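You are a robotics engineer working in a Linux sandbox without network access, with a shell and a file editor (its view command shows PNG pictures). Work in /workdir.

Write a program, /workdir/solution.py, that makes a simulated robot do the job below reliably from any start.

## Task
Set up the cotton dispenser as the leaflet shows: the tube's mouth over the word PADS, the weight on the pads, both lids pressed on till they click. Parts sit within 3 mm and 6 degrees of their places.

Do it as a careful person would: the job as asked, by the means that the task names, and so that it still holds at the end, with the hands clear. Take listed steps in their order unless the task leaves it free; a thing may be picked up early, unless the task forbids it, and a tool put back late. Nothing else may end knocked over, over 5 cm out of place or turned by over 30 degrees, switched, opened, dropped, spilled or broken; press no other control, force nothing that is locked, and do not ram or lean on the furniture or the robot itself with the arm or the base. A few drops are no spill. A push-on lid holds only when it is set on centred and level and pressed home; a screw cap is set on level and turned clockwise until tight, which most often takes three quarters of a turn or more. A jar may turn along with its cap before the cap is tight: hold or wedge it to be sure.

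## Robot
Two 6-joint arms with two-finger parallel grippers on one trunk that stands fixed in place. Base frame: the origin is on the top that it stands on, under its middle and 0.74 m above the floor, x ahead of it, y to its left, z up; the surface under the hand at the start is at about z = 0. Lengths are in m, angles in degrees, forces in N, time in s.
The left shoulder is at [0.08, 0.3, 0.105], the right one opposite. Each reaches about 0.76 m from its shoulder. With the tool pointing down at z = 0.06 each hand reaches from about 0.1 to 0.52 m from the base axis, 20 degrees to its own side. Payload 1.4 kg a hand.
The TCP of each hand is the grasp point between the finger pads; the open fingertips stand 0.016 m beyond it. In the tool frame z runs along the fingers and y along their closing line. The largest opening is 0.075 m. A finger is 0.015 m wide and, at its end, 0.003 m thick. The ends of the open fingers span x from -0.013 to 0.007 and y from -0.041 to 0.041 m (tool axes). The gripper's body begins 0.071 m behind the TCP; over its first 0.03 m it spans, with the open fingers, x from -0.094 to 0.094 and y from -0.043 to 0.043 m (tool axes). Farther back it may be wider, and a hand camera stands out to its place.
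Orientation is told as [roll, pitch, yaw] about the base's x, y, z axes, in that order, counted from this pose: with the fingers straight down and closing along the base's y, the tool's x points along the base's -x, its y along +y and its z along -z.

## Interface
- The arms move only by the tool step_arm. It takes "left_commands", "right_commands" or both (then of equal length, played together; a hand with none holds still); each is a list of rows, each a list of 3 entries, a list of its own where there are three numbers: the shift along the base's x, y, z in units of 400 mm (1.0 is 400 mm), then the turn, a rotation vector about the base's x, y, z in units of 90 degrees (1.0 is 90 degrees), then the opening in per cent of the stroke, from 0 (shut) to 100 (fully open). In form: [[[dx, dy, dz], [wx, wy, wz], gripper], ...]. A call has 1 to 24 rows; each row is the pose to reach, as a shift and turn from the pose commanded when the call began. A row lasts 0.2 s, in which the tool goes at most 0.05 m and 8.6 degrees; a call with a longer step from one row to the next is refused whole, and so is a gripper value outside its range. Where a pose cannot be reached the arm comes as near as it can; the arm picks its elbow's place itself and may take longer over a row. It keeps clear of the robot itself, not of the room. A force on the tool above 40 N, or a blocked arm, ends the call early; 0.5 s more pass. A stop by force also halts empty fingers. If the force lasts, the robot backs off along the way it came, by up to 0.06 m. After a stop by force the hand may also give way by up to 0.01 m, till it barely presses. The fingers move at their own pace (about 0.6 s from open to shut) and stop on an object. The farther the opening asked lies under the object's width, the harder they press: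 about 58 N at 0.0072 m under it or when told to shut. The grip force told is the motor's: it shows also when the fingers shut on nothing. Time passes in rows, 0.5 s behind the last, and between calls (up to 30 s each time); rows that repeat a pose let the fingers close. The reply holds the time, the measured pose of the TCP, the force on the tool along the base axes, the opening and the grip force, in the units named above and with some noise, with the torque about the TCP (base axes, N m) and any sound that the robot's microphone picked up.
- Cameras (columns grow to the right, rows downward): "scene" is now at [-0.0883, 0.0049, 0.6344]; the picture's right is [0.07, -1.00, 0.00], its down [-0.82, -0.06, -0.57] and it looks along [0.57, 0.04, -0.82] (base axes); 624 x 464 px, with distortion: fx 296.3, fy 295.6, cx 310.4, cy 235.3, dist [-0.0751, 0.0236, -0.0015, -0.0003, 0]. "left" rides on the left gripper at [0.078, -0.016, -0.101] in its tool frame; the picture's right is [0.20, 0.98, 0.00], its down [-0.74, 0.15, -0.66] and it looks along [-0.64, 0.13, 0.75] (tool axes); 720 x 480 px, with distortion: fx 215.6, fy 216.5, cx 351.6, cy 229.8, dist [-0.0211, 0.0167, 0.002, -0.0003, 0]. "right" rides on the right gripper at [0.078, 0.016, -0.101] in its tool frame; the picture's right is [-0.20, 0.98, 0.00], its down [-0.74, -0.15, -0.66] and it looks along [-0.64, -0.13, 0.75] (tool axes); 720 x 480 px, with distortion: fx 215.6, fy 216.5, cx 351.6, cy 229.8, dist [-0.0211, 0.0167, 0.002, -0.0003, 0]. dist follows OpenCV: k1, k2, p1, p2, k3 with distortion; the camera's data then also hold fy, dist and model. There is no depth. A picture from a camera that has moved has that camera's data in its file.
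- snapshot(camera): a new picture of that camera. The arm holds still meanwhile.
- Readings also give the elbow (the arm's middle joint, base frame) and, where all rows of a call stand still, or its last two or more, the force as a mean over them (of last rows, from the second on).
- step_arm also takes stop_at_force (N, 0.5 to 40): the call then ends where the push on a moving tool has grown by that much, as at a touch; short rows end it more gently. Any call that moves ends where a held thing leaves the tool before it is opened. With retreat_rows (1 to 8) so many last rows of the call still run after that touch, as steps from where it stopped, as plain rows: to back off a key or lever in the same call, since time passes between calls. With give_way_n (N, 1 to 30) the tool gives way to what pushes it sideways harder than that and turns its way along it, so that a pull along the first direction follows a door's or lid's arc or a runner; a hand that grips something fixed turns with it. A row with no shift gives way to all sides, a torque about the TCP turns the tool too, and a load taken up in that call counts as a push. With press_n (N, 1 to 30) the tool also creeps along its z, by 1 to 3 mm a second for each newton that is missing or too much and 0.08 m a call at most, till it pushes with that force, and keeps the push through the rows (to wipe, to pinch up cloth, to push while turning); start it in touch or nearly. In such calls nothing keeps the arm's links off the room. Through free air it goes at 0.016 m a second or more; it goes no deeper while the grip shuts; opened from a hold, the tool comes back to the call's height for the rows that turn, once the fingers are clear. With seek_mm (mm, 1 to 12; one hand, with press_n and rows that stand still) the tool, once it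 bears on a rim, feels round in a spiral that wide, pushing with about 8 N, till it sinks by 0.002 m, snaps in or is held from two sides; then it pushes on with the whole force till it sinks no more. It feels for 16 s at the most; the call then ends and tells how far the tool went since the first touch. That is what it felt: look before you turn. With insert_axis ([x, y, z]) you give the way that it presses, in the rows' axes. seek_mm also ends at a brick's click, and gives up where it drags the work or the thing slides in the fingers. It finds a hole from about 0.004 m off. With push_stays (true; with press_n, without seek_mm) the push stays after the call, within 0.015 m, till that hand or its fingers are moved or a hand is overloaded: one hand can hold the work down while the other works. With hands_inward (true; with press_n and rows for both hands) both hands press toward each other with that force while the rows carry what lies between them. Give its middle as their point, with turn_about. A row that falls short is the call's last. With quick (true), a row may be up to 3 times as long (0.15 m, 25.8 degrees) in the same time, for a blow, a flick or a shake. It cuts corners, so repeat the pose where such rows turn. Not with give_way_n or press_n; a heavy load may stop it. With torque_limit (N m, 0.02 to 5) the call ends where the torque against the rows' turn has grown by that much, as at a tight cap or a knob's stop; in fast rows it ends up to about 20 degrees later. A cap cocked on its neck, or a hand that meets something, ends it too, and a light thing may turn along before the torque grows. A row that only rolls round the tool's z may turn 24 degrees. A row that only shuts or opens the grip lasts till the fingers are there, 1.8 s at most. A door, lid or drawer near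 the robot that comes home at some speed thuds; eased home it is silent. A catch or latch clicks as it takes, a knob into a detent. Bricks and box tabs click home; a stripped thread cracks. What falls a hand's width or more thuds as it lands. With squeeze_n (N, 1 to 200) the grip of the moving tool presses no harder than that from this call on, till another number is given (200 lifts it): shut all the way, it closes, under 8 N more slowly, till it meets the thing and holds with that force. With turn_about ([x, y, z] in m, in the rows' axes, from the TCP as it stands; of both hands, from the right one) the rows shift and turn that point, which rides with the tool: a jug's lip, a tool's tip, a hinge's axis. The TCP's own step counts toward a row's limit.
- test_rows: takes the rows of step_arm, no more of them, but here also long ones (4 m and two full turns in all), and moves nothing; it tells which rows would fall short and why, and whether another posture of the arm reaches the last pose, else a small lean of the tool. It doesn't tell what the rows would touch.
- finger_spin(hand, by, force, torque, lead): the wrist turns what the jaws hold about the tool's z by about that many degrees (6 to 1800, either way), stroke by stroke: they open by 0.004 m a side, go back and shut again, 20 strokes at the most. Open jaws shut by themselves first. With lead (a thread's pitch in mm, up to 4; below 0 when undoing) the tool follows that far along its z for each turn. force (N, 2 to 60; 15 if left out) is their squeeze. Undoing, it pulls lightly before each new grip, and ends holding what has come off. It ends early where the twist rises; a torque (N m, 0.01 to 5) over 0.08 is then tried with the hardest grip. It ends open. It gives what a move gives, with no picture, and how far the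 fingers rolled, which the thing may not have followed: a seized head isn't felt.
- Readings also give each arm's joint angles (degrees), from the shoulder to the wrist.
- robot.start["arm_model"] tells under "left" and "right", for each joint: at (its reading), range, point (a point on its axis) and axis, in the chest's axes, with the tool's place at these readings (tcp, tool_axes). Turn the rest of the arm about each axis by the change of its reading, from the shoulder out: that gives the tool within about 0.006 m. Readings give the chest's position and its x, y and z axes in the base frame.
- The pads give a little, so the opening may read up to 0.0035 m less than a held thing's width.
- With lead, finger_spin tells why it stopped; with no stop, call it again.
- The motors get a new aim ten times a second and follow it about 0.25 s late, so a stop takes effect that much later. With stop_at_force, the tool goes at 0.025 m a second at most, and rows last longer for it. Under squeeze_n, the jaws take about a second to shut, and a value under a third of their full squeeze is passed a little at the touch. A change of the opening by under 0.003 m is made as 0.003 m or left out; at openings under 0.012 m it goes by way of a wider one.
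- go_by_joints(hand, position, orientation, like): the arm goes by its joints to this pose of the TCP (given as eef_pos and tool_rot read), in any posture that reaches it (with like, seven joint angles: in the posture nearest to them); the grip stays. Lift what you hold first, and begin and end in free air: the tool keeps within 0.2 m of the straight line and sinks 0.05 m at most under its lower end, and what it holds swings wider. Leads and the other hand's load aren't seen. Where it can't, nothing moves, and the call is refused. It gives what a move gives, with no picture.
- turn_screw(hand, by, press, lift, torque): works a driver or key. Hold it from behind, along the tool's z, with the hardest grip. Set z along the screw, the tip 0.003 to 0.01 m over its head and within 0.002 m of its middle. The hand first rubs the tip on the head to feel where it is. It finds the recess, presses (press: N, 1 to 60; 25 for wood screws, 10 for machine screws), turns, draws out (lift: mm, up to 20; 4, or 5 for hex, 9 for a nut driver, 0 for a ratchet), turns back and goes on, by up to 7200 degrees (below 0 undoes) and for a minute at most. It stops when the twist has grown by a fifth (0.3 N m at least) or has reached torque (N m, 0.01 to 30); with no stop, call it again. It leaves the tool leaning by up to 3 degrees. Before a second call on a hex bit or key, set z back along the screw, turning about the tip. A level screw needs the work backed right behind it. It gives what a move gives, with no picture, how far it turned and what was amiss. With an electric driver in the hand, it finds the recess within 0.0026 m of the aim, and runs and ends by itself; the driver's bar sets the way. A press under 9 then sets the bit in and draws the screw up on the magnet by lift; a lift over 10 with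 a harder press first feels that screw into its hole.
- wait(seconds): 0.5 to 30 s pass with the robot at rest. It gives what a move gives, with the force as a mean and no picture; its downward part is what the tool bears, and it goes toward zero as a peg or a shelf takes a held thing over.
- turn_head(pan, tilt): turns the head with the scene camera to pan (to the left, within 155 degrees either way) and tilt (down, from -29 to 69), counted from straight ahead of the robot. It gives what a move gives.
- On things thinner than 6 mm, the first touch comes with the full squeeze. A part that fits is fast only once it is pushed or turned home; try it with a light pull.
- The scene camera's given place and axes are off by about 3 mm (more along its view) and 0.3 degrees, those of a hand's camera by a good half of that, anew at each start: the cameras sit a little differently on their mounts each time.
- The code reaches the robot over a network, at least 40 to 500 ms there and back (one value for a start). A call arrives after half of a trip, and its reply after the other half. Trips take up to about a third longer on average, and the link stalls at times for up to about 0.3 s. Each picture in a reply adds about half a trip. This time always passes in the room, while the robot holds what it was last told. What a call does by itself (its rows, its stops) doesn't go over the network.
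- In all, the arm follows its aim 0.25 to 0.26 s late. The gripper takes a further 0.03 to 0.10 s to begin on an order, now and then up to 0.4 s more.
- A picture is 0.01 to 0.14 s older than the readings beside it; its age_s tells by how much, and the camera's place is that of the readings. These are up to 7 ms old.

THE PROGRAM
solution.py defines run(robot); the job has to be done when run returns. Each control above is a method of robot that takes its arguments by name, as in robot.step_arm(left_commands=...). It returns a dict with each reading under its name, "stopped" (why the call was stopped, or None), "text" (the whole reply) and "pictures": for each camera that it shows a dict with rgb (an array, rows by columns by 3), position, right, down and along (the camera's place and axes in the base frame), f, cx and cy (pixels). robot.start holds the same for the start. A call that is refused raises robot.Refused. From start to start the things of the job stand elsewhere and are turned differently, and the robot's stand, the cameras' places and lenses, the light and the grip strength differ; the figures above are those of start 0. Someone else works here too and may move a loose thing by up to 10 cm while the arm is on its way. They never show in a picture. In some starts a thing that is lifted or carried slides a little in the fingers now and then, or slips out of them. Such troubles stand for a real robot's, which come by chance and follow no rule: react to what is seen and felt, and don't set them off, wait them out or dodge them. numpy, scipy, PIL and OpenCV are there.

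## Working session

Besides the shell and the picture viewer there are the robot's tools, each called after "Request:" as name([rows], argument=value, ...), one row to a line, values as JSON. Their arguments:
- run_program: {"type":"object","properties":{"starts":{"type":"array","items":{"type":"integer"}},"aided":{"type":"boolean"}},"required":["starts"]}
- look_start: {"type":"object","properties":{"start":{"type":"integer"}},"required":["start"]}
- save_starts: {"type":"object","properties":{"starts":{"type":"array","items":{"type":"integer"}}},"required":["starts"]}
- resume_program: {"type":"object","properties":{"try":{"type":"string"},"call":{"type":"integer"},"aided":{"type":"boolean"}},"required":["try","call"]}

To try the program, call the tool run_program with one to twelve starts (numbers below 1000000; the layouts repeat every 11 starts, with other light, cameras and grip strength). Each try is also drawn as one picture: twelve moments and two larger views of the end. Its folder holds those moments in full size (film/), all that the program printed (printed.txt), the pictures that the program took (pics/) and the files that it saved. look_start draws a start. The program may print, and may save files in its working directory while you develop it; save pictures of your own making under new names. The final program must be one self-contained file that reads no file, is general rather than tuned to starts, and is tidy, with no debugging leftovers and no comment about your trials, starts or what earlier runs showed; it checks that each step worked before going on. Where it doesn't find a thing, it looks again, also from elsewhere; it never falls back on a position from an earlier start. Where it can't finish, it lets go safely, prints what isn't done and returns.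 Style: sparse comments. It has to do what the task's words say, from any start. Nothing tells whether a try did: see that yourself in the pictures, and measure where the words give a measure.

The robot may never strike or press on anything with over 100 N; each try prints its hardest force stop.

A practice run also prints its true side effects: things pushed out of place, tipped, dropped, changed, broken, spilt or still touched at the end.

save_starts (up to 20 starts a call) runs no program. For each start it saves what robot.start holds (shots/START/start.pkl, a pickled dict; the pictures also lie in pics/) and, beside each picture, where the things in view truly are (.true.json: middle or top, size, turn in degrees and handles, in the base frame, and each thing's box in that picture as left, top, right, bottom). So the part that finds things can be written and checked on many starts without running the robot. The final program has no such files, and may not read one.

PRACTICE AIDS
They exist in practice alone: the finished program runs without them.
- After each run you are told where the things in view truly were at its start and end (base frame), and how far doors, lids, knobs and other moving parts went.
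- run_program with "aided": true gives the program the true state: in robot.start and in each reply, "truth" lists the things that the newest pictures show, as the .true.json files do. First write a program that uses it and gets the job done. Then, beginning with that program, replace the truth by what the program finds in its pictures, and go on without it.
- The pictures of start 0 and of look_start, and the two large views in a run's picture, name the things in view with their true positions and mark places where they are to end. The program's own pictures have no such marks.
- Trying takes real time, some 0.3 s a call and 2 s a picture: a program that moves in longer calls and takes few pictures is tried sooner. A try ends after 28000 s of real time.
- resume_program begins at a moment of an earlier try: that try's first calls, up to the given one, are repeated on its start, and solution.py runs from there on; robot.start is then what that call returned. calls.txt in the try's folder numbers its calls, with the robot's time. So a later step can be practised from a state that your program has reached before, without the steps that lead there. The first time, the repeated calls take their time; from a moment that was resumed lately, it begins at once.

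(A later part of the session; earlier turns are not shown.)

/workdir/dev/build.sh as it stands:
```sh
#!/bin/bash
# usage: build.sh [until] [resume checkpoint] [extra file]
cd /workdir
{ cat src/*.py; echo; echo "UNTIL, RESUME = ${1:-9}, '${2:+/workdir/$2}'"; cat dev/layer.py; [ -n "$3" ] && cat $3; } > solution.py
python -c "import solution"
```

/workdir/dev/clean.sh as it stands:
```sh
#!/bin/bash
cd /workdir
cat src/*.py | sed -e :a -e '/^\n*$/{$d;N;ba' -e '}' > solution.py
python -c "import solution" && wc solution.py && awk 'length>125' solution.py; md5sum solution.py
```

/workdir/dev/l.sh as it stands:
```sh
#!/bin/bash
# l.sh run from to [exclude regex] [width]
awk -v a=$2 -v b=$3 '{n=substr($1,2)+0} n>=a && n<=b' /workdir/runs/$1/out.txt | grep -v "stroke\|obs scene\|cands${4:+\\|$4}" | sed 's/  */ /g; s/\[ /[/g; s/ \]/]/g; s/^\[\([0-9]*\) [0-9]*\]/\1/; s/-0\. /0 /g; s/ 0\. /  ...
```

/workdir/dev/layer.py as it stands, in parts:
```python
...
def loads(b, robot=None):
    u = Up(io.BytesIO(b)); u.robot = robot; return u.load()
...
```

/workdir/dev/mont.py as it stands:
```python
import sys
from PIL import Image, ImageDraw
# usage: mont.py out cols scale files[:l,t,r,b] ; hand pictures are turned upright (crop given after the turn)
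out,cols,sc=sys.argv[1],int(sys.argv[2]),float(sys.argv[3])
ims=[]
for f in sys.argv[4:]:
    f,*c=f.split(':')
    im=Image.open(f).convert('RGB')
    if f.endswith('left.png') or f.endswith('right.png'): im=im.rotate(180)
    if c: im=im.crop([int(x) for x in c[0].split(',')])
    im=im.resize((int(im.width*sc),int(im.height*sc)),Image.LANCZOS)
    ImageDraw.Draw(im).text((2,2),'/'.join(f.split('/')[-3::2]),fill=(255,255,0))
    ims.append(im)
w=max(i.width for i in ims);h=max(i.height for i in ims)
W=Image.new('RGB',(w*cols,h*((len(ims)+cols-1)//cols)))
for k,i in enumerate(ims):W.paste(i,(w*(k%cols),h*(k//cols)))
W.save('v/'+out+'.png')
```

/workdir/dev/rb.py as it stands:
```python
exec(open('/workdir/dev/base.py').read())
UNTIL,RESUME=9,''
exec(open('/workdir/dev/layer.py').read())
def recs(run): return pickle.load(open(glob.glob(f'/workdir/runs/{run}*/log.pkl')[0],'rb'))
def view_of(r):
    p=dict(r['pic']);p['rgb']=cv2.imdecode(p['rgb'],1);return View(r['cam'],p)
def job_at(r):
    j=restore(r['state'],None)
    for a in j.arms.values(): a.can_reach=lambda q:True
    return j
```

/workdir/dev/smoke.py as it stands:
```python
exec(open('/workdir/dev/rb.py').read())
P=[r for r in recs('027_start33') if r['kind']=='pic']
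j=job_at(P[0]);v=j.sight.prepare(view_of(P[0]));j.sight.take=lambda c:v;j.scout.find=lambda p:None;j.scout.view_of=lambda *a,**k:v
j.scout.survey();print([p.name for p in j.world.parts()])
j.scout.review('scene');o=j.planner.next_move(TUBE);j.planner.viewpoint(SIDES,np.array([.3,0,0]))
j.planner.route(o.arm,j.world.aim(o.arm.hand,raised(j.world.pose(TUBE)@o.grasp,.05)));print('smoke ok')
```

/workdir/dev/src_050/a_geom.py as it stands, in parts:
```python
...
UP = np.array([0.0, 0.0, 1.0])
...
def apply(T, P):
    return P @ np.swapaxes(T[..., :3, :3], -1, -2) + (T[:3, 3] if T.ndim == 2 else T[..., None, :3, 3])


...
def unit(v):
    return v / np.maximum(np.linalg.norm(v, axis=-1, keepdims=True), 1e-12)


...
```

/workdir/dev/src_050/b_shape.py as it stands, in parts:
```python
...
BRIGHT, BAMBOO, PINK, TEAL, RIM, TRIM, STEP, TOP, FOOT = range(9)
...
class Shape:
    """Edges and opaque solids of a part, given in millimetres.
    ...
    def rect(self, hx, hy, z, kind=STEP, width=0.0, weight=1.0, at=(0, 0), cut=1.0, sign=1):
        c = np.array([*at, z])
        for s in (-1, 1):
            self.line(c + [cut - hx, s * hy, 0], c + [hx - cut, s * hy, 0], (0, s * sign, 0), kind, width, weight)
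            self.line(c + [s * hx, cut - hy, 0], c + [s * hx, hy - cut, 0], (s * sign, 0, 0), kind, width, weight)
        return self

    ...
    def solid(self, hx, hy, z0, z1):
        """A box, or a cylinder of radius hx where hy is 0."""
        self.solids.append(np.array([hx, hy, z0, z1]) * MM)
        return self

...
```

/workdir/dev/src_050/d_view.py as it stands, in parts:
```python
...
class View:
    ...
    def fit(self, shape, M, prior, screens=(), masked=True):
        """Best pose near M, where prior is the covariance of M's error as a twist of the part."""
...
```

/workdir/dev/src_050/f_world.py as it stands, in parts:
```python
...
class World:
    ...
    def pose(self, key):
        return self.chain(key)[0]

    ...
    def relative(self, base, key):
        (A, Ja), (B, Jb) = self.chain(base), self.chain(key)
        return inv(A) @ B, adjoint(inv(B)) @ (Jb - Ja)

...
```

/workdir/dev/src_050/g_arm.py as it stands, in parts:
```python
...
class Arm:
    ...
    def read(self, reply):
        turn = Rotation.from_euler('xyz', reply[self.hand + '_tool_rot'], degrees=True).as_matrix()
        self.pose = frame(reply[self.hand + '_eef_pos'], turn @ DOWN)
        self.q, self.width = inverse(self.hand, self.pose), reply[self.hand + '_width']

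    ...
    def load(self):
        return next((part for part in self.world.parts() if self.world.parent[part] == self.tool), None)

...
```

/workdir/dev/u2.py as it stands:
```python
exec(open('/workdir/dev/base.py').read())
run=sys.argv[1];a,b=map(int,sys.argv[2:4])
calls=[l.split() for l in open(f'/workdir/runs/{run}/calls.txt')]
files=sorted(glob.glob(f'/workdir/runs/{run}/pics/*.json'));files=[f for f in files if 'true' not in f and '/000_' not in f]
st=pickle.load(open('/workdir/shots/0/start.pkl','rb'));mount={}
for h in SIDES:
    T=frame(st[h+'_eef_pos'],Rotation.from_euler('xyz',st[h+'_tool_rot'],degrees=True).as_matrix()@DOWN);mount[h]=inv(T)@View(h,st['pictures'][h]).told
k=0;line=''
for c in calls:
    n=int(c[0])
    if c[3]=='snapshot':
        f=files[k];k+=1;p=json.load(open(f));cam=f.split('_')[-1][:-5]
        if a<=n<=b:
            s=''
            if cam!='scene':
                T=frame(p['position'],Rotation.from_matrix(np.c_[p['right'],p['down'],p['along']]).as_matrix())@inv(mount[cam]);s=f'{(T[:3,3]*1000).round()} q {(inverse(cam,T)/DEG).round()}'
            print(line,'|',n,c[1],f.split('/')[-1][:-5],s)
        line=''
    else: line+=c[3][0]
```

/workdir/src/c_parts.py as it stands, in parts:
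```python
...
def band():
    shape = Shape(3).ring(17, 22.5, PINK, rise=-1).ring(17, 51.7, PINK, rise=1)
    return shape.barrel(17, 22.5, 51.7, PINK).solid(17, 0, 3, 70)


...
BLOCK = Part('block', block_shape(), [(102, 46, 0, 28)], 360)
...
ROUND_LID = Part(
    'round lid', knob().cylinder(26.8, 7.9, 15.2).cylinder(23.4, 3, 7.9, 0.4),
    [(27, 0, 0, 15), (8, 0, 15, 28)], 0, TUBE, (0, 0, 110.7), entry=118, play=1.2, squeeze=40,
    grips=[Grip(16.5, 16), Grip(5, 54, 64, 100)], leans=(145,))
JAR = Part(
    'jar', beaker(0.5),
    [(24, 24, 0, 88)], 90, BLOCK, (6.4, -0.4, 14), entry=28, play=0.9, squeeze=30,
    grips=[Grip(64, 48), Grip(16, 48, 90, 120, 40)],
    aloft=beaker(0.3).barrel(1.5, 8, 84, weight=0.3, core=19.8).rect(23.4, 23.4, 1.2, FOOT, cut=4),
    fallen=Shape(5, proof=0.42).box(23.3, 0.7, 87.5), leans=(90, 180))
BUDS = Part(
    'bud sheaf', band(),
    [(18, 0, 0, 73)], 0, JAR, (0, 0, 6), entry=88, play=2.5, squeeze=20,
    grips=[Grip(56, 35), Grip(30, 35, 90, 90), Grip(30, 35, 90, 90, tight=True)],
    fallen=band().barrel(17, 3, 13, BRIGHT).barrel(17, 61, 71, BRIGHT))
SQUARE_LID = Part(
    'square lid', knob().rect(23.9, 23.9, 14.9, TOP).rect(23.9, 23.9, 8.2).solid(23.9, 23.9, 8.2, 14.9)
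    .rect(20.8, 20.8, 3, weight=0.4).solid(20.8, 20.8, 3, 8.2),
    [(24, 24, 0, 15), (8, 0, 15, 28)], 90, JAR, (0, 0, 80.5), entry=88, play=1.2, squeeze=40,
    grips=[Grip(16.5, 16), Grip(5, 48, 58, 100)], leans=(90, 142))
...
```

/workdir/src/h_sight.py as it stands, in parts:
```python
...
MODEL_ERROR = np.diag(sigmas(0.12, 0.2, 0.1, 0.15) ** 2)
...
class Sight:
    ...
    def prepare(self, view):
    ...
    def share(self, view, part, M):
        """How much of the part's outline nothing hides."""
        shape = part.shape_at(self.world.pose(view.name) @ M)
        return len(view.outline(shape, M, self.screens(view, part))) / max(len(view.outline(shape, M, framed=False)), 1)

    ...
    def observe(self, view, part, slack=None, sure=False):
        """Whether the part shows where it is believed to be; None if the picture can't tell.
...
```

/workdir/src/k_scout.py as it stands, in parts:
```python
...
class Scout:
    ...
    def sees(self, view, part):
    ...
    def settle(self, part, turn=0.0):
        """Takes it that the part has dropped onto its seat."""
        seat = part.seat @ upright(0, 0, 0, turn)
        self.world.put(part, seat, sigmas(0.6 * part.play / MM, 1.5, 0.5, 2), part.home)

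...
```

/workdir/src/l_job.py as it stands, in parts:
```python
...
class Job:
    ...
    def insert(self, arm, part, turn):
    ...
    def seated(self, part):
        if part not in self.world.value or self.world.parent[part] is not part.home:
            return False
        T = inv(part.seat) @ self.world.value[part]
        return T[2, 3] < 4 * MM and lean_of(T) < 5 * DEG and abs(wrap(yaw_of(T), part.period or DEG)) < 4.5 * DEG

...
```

```bash
cd /workdir; dev/l.sh 051_start169 279 281 "" 150;dev/l.sh 051_start169 372 373 "" 150;dev/l.sh 051_start169 427 428 "" 150; dev/l.sh 051_start166 191 192; for x in "169 281" "169 373" "169 428" "166 192" "167 157" "168 320"; do set -- $x; python dev/u2.py 051_start$1 $2 $2; done; dev/l.sh 051_start167 138 146;  dev/l.sh 051_start168 302 309
```

```text
280 follow left to [-39. -4. -5. -14. 10. 30.] miss [0.05 0.59 0.54 0.03 -0.34 0.21] mm [-0.6 -0.7 -5.7] F [-1.3 0.3 -3.2]
281 obs left block True q0.57 s1 n208 d [0.6 0.1 0.5 0 0 0.] err [1.7 0.3 -0.1] 0.2
281 obs left toner True q0.51 s3 n110 q0.60 s3 n109 d [1.6 -1.2 -1.2 0.1 0 -3.8] err [5.7 -2.7 -0.1] -2.1
281 obs left bud sheaf None d [0. 0 0. 0 0. 0.] err [3.2 -1.8 -0.4] 0.0
281 obs left square lid None d [0. 0 0. 0 0. 0.] err [3. -2.8 -0.] 0.1
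281 obs left jar None q0.21 s1 n96 q0.22 s0 n96 d [0. 0 0. 0 0. 0.] err [0.9 0.5 -0.] 0.2
281 !! fell_home jar False False [0.379, 0.119, 0.058] 0
372 follow left to [-32. 6. -16. -12. 3. 17.] miss [0.11 -0.08 0.15 -0.18 -0.46 -0.01] mm [-0.2 -0.7 -0.1] F [-1.9 -0.2 -1.7]
373 obs left block True q0.54 s1 n161 d [0.4 1.1 0.3 0 0. 0.1] err [1.3 0.1 -0.] 0.2
373 obs left toner True q0.60 s1 n109 q0.62 s2 n112 d [0.1 -0.1 -0.7 0.1 0.1 0.] err [4.6 -2.6 -0.2] -2.5
373 obs left square lid None d [0. 0 0. 0 0. 0.] err [2.6 -2.9 -0.] 0.1
373 obs left jar True q0.34 s1 n96 d [0 -0.2 0.2 0.1 0.1 0.1] err [1.1 0.2 -0.3] 0.2
373 obs left bud sheaf False q0.22 s1 n50 q0.26 s1 n48 d [0. 0 0. 0 0. 0.] err [1.1 0.2 0.2] -0.0
373 !! fell_home bud sheaf False False [0.378, 0.119, 0.056] 0
427 follow left to [-32. 6. -15. -13. 3. 17.] miss [-0.02 -0.52 0.95 -0.61 -0.08 0.09] mm [-0.9 0.1 -1.3] F [-2.4 0.4 -2.3]
428 obs left block True q0.56 s1 n162 d [-0.5 -0.7 0.1 -0.2 0.1 -0.1] err [1.3 0 -0.] 0.2
428 obs left toner True q0.62 s2 n111 q0.63 s3 n113 d [-0.6 -0.1 -1.3 0.2 0 -0.] err [4.4 -2. -0.1] -2.6
428 obs left square lid None d [0. 0 0. 0 0. 0.] err [2.7 -2.9 -0.1] 0.1
428 obs left jar True q0.36 s1 n96 d [0 -0.2 0.2 0.1 0 0.1] err [1.1 -0.1 -0.2] 0.3
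428 obs left bud sheaf False q0.22 s1 n50 q0.28 s1 n48 d [0. 0 0. 0 0. 0.] err [1.1 -0.1 0.3] 0.0
428 !! fell_home bud sheaf False False [0.378, 0.119, 0.056] 0
191 follow left to [-21. 2. -7. -15. 0 -1.] miss [-0.05 -0.26 0.63 0.06 0.04 -0.43] mm [-2.3 1. -1.8] F [-1.9 0.8 -2.8]
192 obs left block True q0.82 s1 n208 d [-0.5 -0.7 -0.1 -0.1 0.1 -0.1] err [1.6 -1.5 0.1] 0.4
192 obs left toner True q0.77 s1 n46 q0.79 s1 n46 d [-0.9 -0.3 -0.7 0.1 0 -0.1] err [3.5 -4.6 -0.1] -2.2
192 obs left bud sheaf True q0.76 s1 n50 q0.77 s0 n50 d [0.4 0 -0.3 0 0 0.] err [2. -3.3 -0.5] 0.0
192 obs left square lid None d [0. 0 0. 0 0. 0.] err [1.6 -3.6 -0.1] -0.3
192 obs left jar True q0.35 s0 n100 q0.34 s0 n100 d [-0.1 0 0 0 0 0.] err [2.6 -4. -0.1] -0.5
192 obs left tube True q0.52 s1 n144 d [-0.2 0.2 -0.1 0 0 0.] err [1.1 -2. 0.4] 0.4
192 obs left round lid False q0.22 s16 n105 q0.58 s49 n105 d [0. 0 0. 0 0. 0.] err [-1.9 -3.2 -3.9] -0.0
192 !! fell_home round lid False False [0.389, 0.176, 0.143] 19
sts | 281 673.5 322_left [295. 120. 229.] q [-39.  -4.  -5. -14.  10.  30.]
ts | 373 906.5 418_left [339. 122. 228.] q [-32.   6. -16. -12.   3.  17.]
ts | 428 1169.5 477_left [338. 123. 227.] q [-32.   6. -15. -13.   3.  17.]
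sts | 192 397.0 221_left [349. 191. 210.] q [-21.   2.  -7. -15.  -0.  -1.]
sts | 157 298.0 183_left [250. 177. 209.] q [-30. -17.   9. -14.  -3.   4.]
sts | 320 822.1 355_left [302. 283. 201.] q [ -4. -10.   6. -13.  -1.  -3.]
138 obs left block True q0.53 s3 n158 d [0.8 0.5 0 0 -0.2 0.1] err [1.5 2. -0.1] -0.0
138 obs left tube True q0.64 s2 n124 d [-0.1 0.1 0.4 -0.1 0.1 0.] err [0.4 2.3 0.8] -0.2
138 obs left weight True q0.63 s0 n61 q0.63 s0 n61 d [0.1 0 0.1 -0.1 0 0.] err [1.7 2.2 0.9] 0.0
140 trim [0.65 1.39 -3.6 -0.48 -1.35 0.58] -> [0.03 0.58 -3.54 -0.66 -1.34 0.48]
141 obs left block True q0.53 s1 n160 d [0.1 0 -0.2 0 -0.1 0.] err [1.5 2. -0.1] -0.0
141 obs left tube True q0.64 s1 n124 d [0 0.1 0.2 0 0 -0.] err [0.4 2.3 0.9] -0.3
141 obs left weight True q0.66 s0 n61 q0.66 s0 n61 d [0. 0 0. -0.1 0 0.] err [1.3 2.8 0.8] 0.0
141 trim [0.13 0.79 -3.38 -0.61 -1.23 0.5] -> [0.13 0.79 -3.38 -0.61 -1.23 0.5]
142 follow left to [-28. -6. 9. -18. -5. -2.] miss [0.4 -0.11 0.44 -0.06 -0.11 0.05] mm [-0.4 1.9 -1.5] F [-2.7 1.8 -3.9]
143 grip (0.021,) width 20.9 0.1
144 follow left to [-28. -4. -2. -10. -4. -2.] miss [0.08 0.05 -0.42 0.17 0.07 -0.08] mm [0.8 0.3 1.6] F [-1.5 0.5 -2.1]
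145 !! width 0.0209 0.001 0.0
146 grip (0,) width 1.0 0.1
146 !! DROPPED weight
146 TROUBLE insert practice drop
146 TROUBLE step practice drop
146 == recover None real 386s
302 follow left to [-5. 1. 4. -17. 1. -1.] miss [0.05 -0.06 0.22 0.09 -0.1 -0.16] mm [-1.2 0.2 -0.7] F [0.6 0.4 0.1]
302 trim [0.81 0.23 -4.77 -0.05 -1.24 0.18] -> [0.81 0.23 -4.77 -0.05 -1.24 0.18]
303 obs left block True q0.79 s1 n206 d [0. -0.6 -0.1 -0.1 0 -0.1] err [0.8 2.1 -0.1] -0.1
303 obs left tube True q0.64 s0 n124 d [0. -0.1 0.1 0 0 -0.] err [0.6 1.1 -0.3] 0.4
303 obs left weight True q0.60 s0 n62 q0.60 s0 n62 d [0 0 0.1 0.1 -0.1 -0.] err [0.5 1.3 1.1] 0.0
304 trim [0.74 -0.49 -4.9 -0.16 -1.09 0.18] -> [-0.06 -0.47 -5.24 0.13 -1.12 0.08]
305 obs left block True q0.80 s3 n205 d [0.1 0.4 -0.1 0 0. 0.] err [0.8 2.2 -0.1] -0.1
305 obs left tube True q0.66 s1 n125 d [0 0.1 0 0 0 -0.] err [0.6 1.1 -0.2] 0.4
305 obs left weight True q0.62 s0 n62 q0.63 s0 n62 d [0 0 0.1 0.1 -0.1 0.] err [0.1 0.9 1.3] 0.0
305 trim [0.1 -0.01 -5.06 0.01 -0.92 0.09] -> [0.1 -0.01 -5.06 0.01 -0.92 0.09]
306 follow left to [-3. 3. 1. -15. 0 -2.] miss [0.2 0.2 -0.03 0.08 -0.12 -0.19] mm [0. 0.8 -0.8] F [-1.7 0.8 -1.6]
307 grip (0.021,) width 20.8 0.0
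308 follow left to [-3. 4. -10. -7. 0 -2.] miss [-0.02 -0.16 0.11 -0.26 0.09 0.03] mm [0.5 0.1 0.3] F [-0.2 0.2 -0.5]
309 !! width 0.0208 0.0 0.0
309 grip (0,) width 0.0 0.0
309 !! DROPPED weight
309 TROUBLE insert practice drop
309 TROUBLE step practice drop
309 == recover None real 1085s
```

```bash
cd /workdir; P=runs/051_start; python dev/mont.py m1 3 1.6 ${P}169/pics/322_left.png:220,220,520,460 ${P}169/pics/418_left.png:220,220,520,460 ${P}166/pics/221_left.png:220,220,520,460 ${P}167/pics/183_left.png:220,220,520,460 ${P}168/pics/355_left.png:220,220,520,460
```

```text
(no output)
```

View /workdir/v/m1.png

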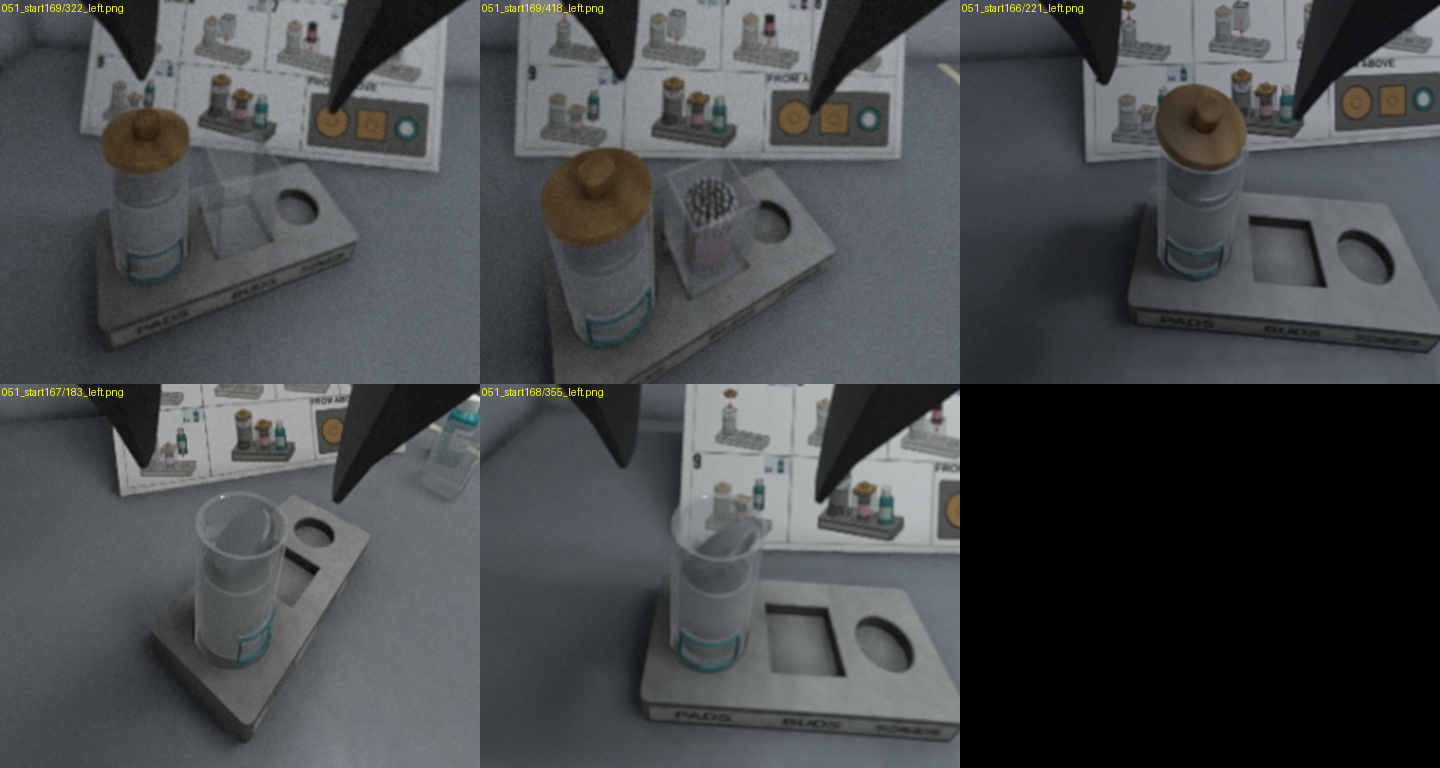

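```bash
cd /workdir; cat > dev/z7.py <<'E'
exec(open('/workdir/dev/rb.py').read())
import re,os
S={JAR:dict(all=JAR.aloft,rim=Shape(3).rect(22.55,22.55,88,RIM,1.8)),BUDS:dict(all=band())}
res={}
for run in [f.split('/')[-2] for f in sorted(glob.glob('/workdir/runs/0[345]*/log.pkl'))][int(sys.argv[1])::2]:
  try:
    for r in recs(run):
        if r['kind']!='pic' or r['cam']=='scene': continue
        j=job_at(r);w=j.world;t=loads(r['truth'])
        if BLOCK not in w.value or not j.seated(ROUND_LID) or w.parent.get(SQUARE_LID) is not None: continue
        if any(a.load() for a in j.arms.values()) or JAR not in t or BUDS not in t: continue
        d=np.array(r['pic']['position'])-apply(w.pose(BLOCK),UP*.07)
        if np.linalg.norm(d)>.36 or unit(d)[2]<.6: continue
        v=j.sight.prepare(view_of(r))
        if not j.scout.sees(v,BLOCK): continue
        for part in S:
            there=np.hypot(*(np.array(t[part]['centre'])-t[BLOCK]['centre'])[:2])<.012
            if part is BUDS:
                if not j.seated(JAR) or not was: continue
                j.sight.observe(v,JAR)
            was=there
            j.scout.settle(part)
            M,H=w.relative(r['cam'],part)
            if j.sight.share(v,part,M)<.7: continue
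            for n,sh in S[part].items():
                f=v.fit(sh,M,H@w.cov@H.T+4*MODEL_ERROR)
                res.setdefault((part.name,n,bool(there)),[]).append((f.quality if f else 0,run,r['n']))
  except Exception as e: print(run,e)
pickle.dump(res,open('/tmp/z7_%s.pkl'%sys.argv[1],'wb'))
E
(timeout 500 python dev/z7.py 0 & timeout 500 python dev/z7.py 1; wait); python - <<'E'
import pickle,numpy as np
a,b=(pickle.load(open('/tmp/z7_%d.pkl'%i,'rb')) for i in (0,1))
for k in sorted(a):
    X=a[k]+b[k];print(k,len(X),np.percentile([x[0] for x in X],[0,3,10,50,90,97,100]).round(2),[round(x[0],2) for x in X if x[1]=='051_start169'])
E
```

```text
('bud sheaf', 'all', False) 68 [0.03 0.03 0.04 0.06 0.07 0.09 0.1 ] [0.06, 0.08, 0.06]
('bud sheaf', 'all', True) 95 [0.23 0.28 0.34 0.49 0.67 0.7  0.75] [0.23, 0.31, 0.23]
```

```bash
cd /workdir; sed -i 's/M)<.7: continue/M)<.55: continue/' dev/z7.py; (timeout 500 python dev/z7.py 0 & timeout 500 python dev/z7.py 1; wait); python - <<'E'
import pickle,numpy as np
a,b=(pickle.load(open('/tmp/z7_%d.pkl'%i,'rb')) for i in (0,1))
for k in sorted(a):
    X=a[k]+b[k];print(k,len(X),np.percentile([x[0] for x in X],[0,3,10,50,90,97,100]).round(2),[round(x[0],2) for x in X if x[1]=='051_start169'])
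E
```

```text
('bud sheaf', 'all', False) 68 [0.03 0.03 0.04 0.06 0.07 0.09 0.1 ] [0.06, 0.08, 0.06]
('bud sheaf', 'all', True) 95 [0.23 0.28 0.34 0.49 0.67 0.7  0.75] [0.23, 0.31, 0.23]
('jar', 'all', False) 126 [0.06 0.07 0.08 0.1  0.12 0.15 0.19] []
('jar', 'all', True) 163 [0.13 0.23 0.29 0.45 0.56 0.59 0.62] [0.18, 0.27, 0.4, 0.27, 0.13, 0.28]
('jar', 'rim', False) 126 [0.   0.   0.   0.01 0.06 0.21 0.24] []
('jar', 'rim', True) 163 [0.19 0.32 0.42 0.68 0.86 0.89 0.94] [0.27, 0.37, 0.65, 0.47, 0.2, 0.45]
```

```bash
cd /workdir; cat > /tmp/e.py <<'E'
import sys; sys.path.insert(0,'dev'); from ed import sub
sub('c_', "# What shows that a part is in the tube, where its outline would also fit the tube's own.", "# What best tells a filled home from an empty one, where the part's outline does not.",
""".solid(6.5, 0, 7.3, 22.9)}
""", """.solid(6.5, 0, 7.3, 22.9),
    JAR: Shape(3, proof=0.25).rect(22.55, 22.55, 88, RIM, 1.8),
    BUDS: band(0.16)}
""",
"""def band():
    shape = Shape(3).ring""", """def band(proof=0.45):
    shape = Shape(3, proof=proof).ring""")
E
python /tmp/e.py; dev/build.sh; python dev/smoke.py; grep -e TROUBLE -e "plan " -e "!! [Dmf]" -e search runs/051_start166/out.txt | cut -c1-150 | tail -28;  grep -e TROUBLE -e "plan " -e "!! [Dmf]" -e search runs/051_start168/out.txt | cut -c1-150 | sed -n 14,45p
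```

```text
['leaflet', 'leaflet', 'block', 'toner', 'bud sheaf', 'round lid', 'square lid', 'pad stack', 'tube', 'weight']
smoke ok
[206 467]   search right round lid True 0.8s err [ 2.5 -1.   0. ] -0.0
[211 477] plan left cost 6.5 grip 0 roll 1 False
[244 531] plan right cost 1.4 grip 0 roll -0 False
[274 589] !! DROPPED jar
[274 589] TROUBLE insert practice drop
[274 589] TROUBLE step practice drop
[286 610] !! fell_home jar True True [0.369, 0.109, 0.058] 0
[287 610] plan right cost 1.6 grip 0 roll 0 False
[322 671] plan left cost 2.5 grip 0 roll -0 False
[327 686] !! moved square lid [0.211, -0.216, 0.014] [0.151, -0.211, 0.014] tilt 0 yaw -116.0 -119.0
[329 687]   search left square lid True 32.2s err [ 2.1 -3.2  0.1] -0.1
[329 687] TROUBLE pick the square lid is not where it was
[329 687] TROUBLE step the square lid is not where it was
[340 736] plan left cost 4.1 grip 0 roll -0 False
[398 841] plan right cost 3.4 grip 0 roll -0 False
[437 913] !! DROPPED toner
[437 913] TROUBLE insert practice drop
[437 913] TROUBLE step practice drop
[448 931] !! fell_home toner False False [0.431, -0.036, 0.019] 90
[451 936]   search scene toner False 0.3s 
[451 936]   search scene toner True 74.6s err [-10.6  -4.5   5.3] 83.1
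[455 973]   search right toner False 1.4s err [-10.6  -4.5   5.3] 83.1
[455 973]   search right toner False 15.2s err [-10.6  -4.5   5.3] 83.1
[460 998]   search left toner False 0.6s err [-10.6  -4.5   5.3] 83.1
[460 998]   search left toner True 23.7s err [ 0.6 -3.  -0.4] 86.1
[463 1019]   search left toner False 0.5s 
[463 1019]   search left toner True 48.3s err [ 0.6 -3.  -0.2] 89.8
[468 1059] plan right cost 2.1 grip 1 roll -0 [ 0.2  -0.03  0.02]
[29 87] plan left cost 0.2 grip 0 roll 0 False
[59 142] !! DROPPED tube
[59 142] TROUBLE insert practice drop
[59 142] TROUBLE step practice drop
[70 159] !! fell_home tube False False [0.302, 0.26, 0.058] 71
[73 164]   search scene tube False 0.3s 
[73 164]   search scene tube False 20.1s 
[76 189]   search left tube False 0.7s 
[76 189]   search left tube False 14.0s 
[81 214]   search right tube False 0.4s 
[81 214]   search right tube False 21.2s 
[86 246]   search left tube False 0.0s 
[86 246]   search left tube False 11.8s 
[92 269]   search right tube False 0.3s 
[92 269]   search right tube True 26.0s err [-20.8  26.1 -31.2] -130.5
[97 303]   search left tube False 0.6s err [-20.5  26.  -31.2] -130.5
[97 303]   search left tube False 8.5s err [-20.5  26.  -31.2] -130.5
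[100 315]   search left tube False 0.6s err [-20.5  26.  -31.2] -130.5
[100 315]   search left tube False 8.5s err [-20.5  26.  -31.2] -130.5
[103 328]   search left tube False 0.0s 
[103 328]   search left tube True 6.3s err [229.5  45.  -31.2] 159.1
[106 338] TROUBLE step no arm can bring the tube to its place
[115 355] !! fell_home tube False False [0.302, 0.26, 0.058] 71
[118 360]   search scene tube False 0.2s 
[118 360]   search scene tube False 25.7s 
[121 384]   search left tube False 0.5s 
[121 384]   search left tube False 36.3s 
[126 425]   search right tube False 0.9s 
[126 425]   search right tube True 43.3s err [ 5.6  8.5 -5.4] 3.1
[131 465] plan left cost 26.1 grip 2 roll -14 [0.36 0.51 0.03]
[156 508] plan left cost 6.0 grip 1 roll -1 [0.36 0.51 0.03]
[166 526] TROUBLE pick the left arm was stopped (stopped in row 7 (left hand): the held thing left the tool; the commanded pose is now the measured on
```

```bash
cd /workdir; dev/clean.sh; awk 'length>120' solution.py; python -m pyflakes solution.py 2>/dev/null | head; cp solution.py dev/candidate_052.py; cp -r src dev/src_052; sed -n 1,40p solution.py
```

```text
 1996 12588 98863 solution.py
9dec08a981dde8b69601516eb2ce48cf  solution.py
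"""Assembles the cotton dispenser: tube, pads, weight, round lid, jar, buds, square lid, toner.

Edge models of the parts are fitted to the pictures. One Kalman filter holds the parts' poses
together with the errors of arms and cameras, and every grasp and insertion is aimed by it.
Poses are 4x4 matrices in metres; a part's origin is the middle of its foot, its front is -y.
"""
from collections import namedtuple
from contextlib import suppress
from copy import copy
from itertools import combinations, groupby, product

import cv2
import numpy as np
from scipy.spatial.transform import Rotation

MM = 1e-3
DEG = np.pi / 180
UP = np.array([0.0, 0.0, 1.0])
DOWN = np.diag([-1.0, 1.0, -1.0])
SIDES = {'left': 1, 'right': -1}
STROKE = 75 * MM
YAWS = np.arange(0, 360, 7.5) * DEG
TILTS = np.r_[-60:-10:10, -10:66:5] * DEG


class Trouble(Exception):
    """A step did not go as it should."""


class Shortfall(Trouble):
    """The robot kept an arm from going all the way."""


# ---------------------------------------------------------------- geometry

def rot(v):
    return cv2.Rodrigues(np.asarray(v, float))[0]


def spin(axis, angle):
```

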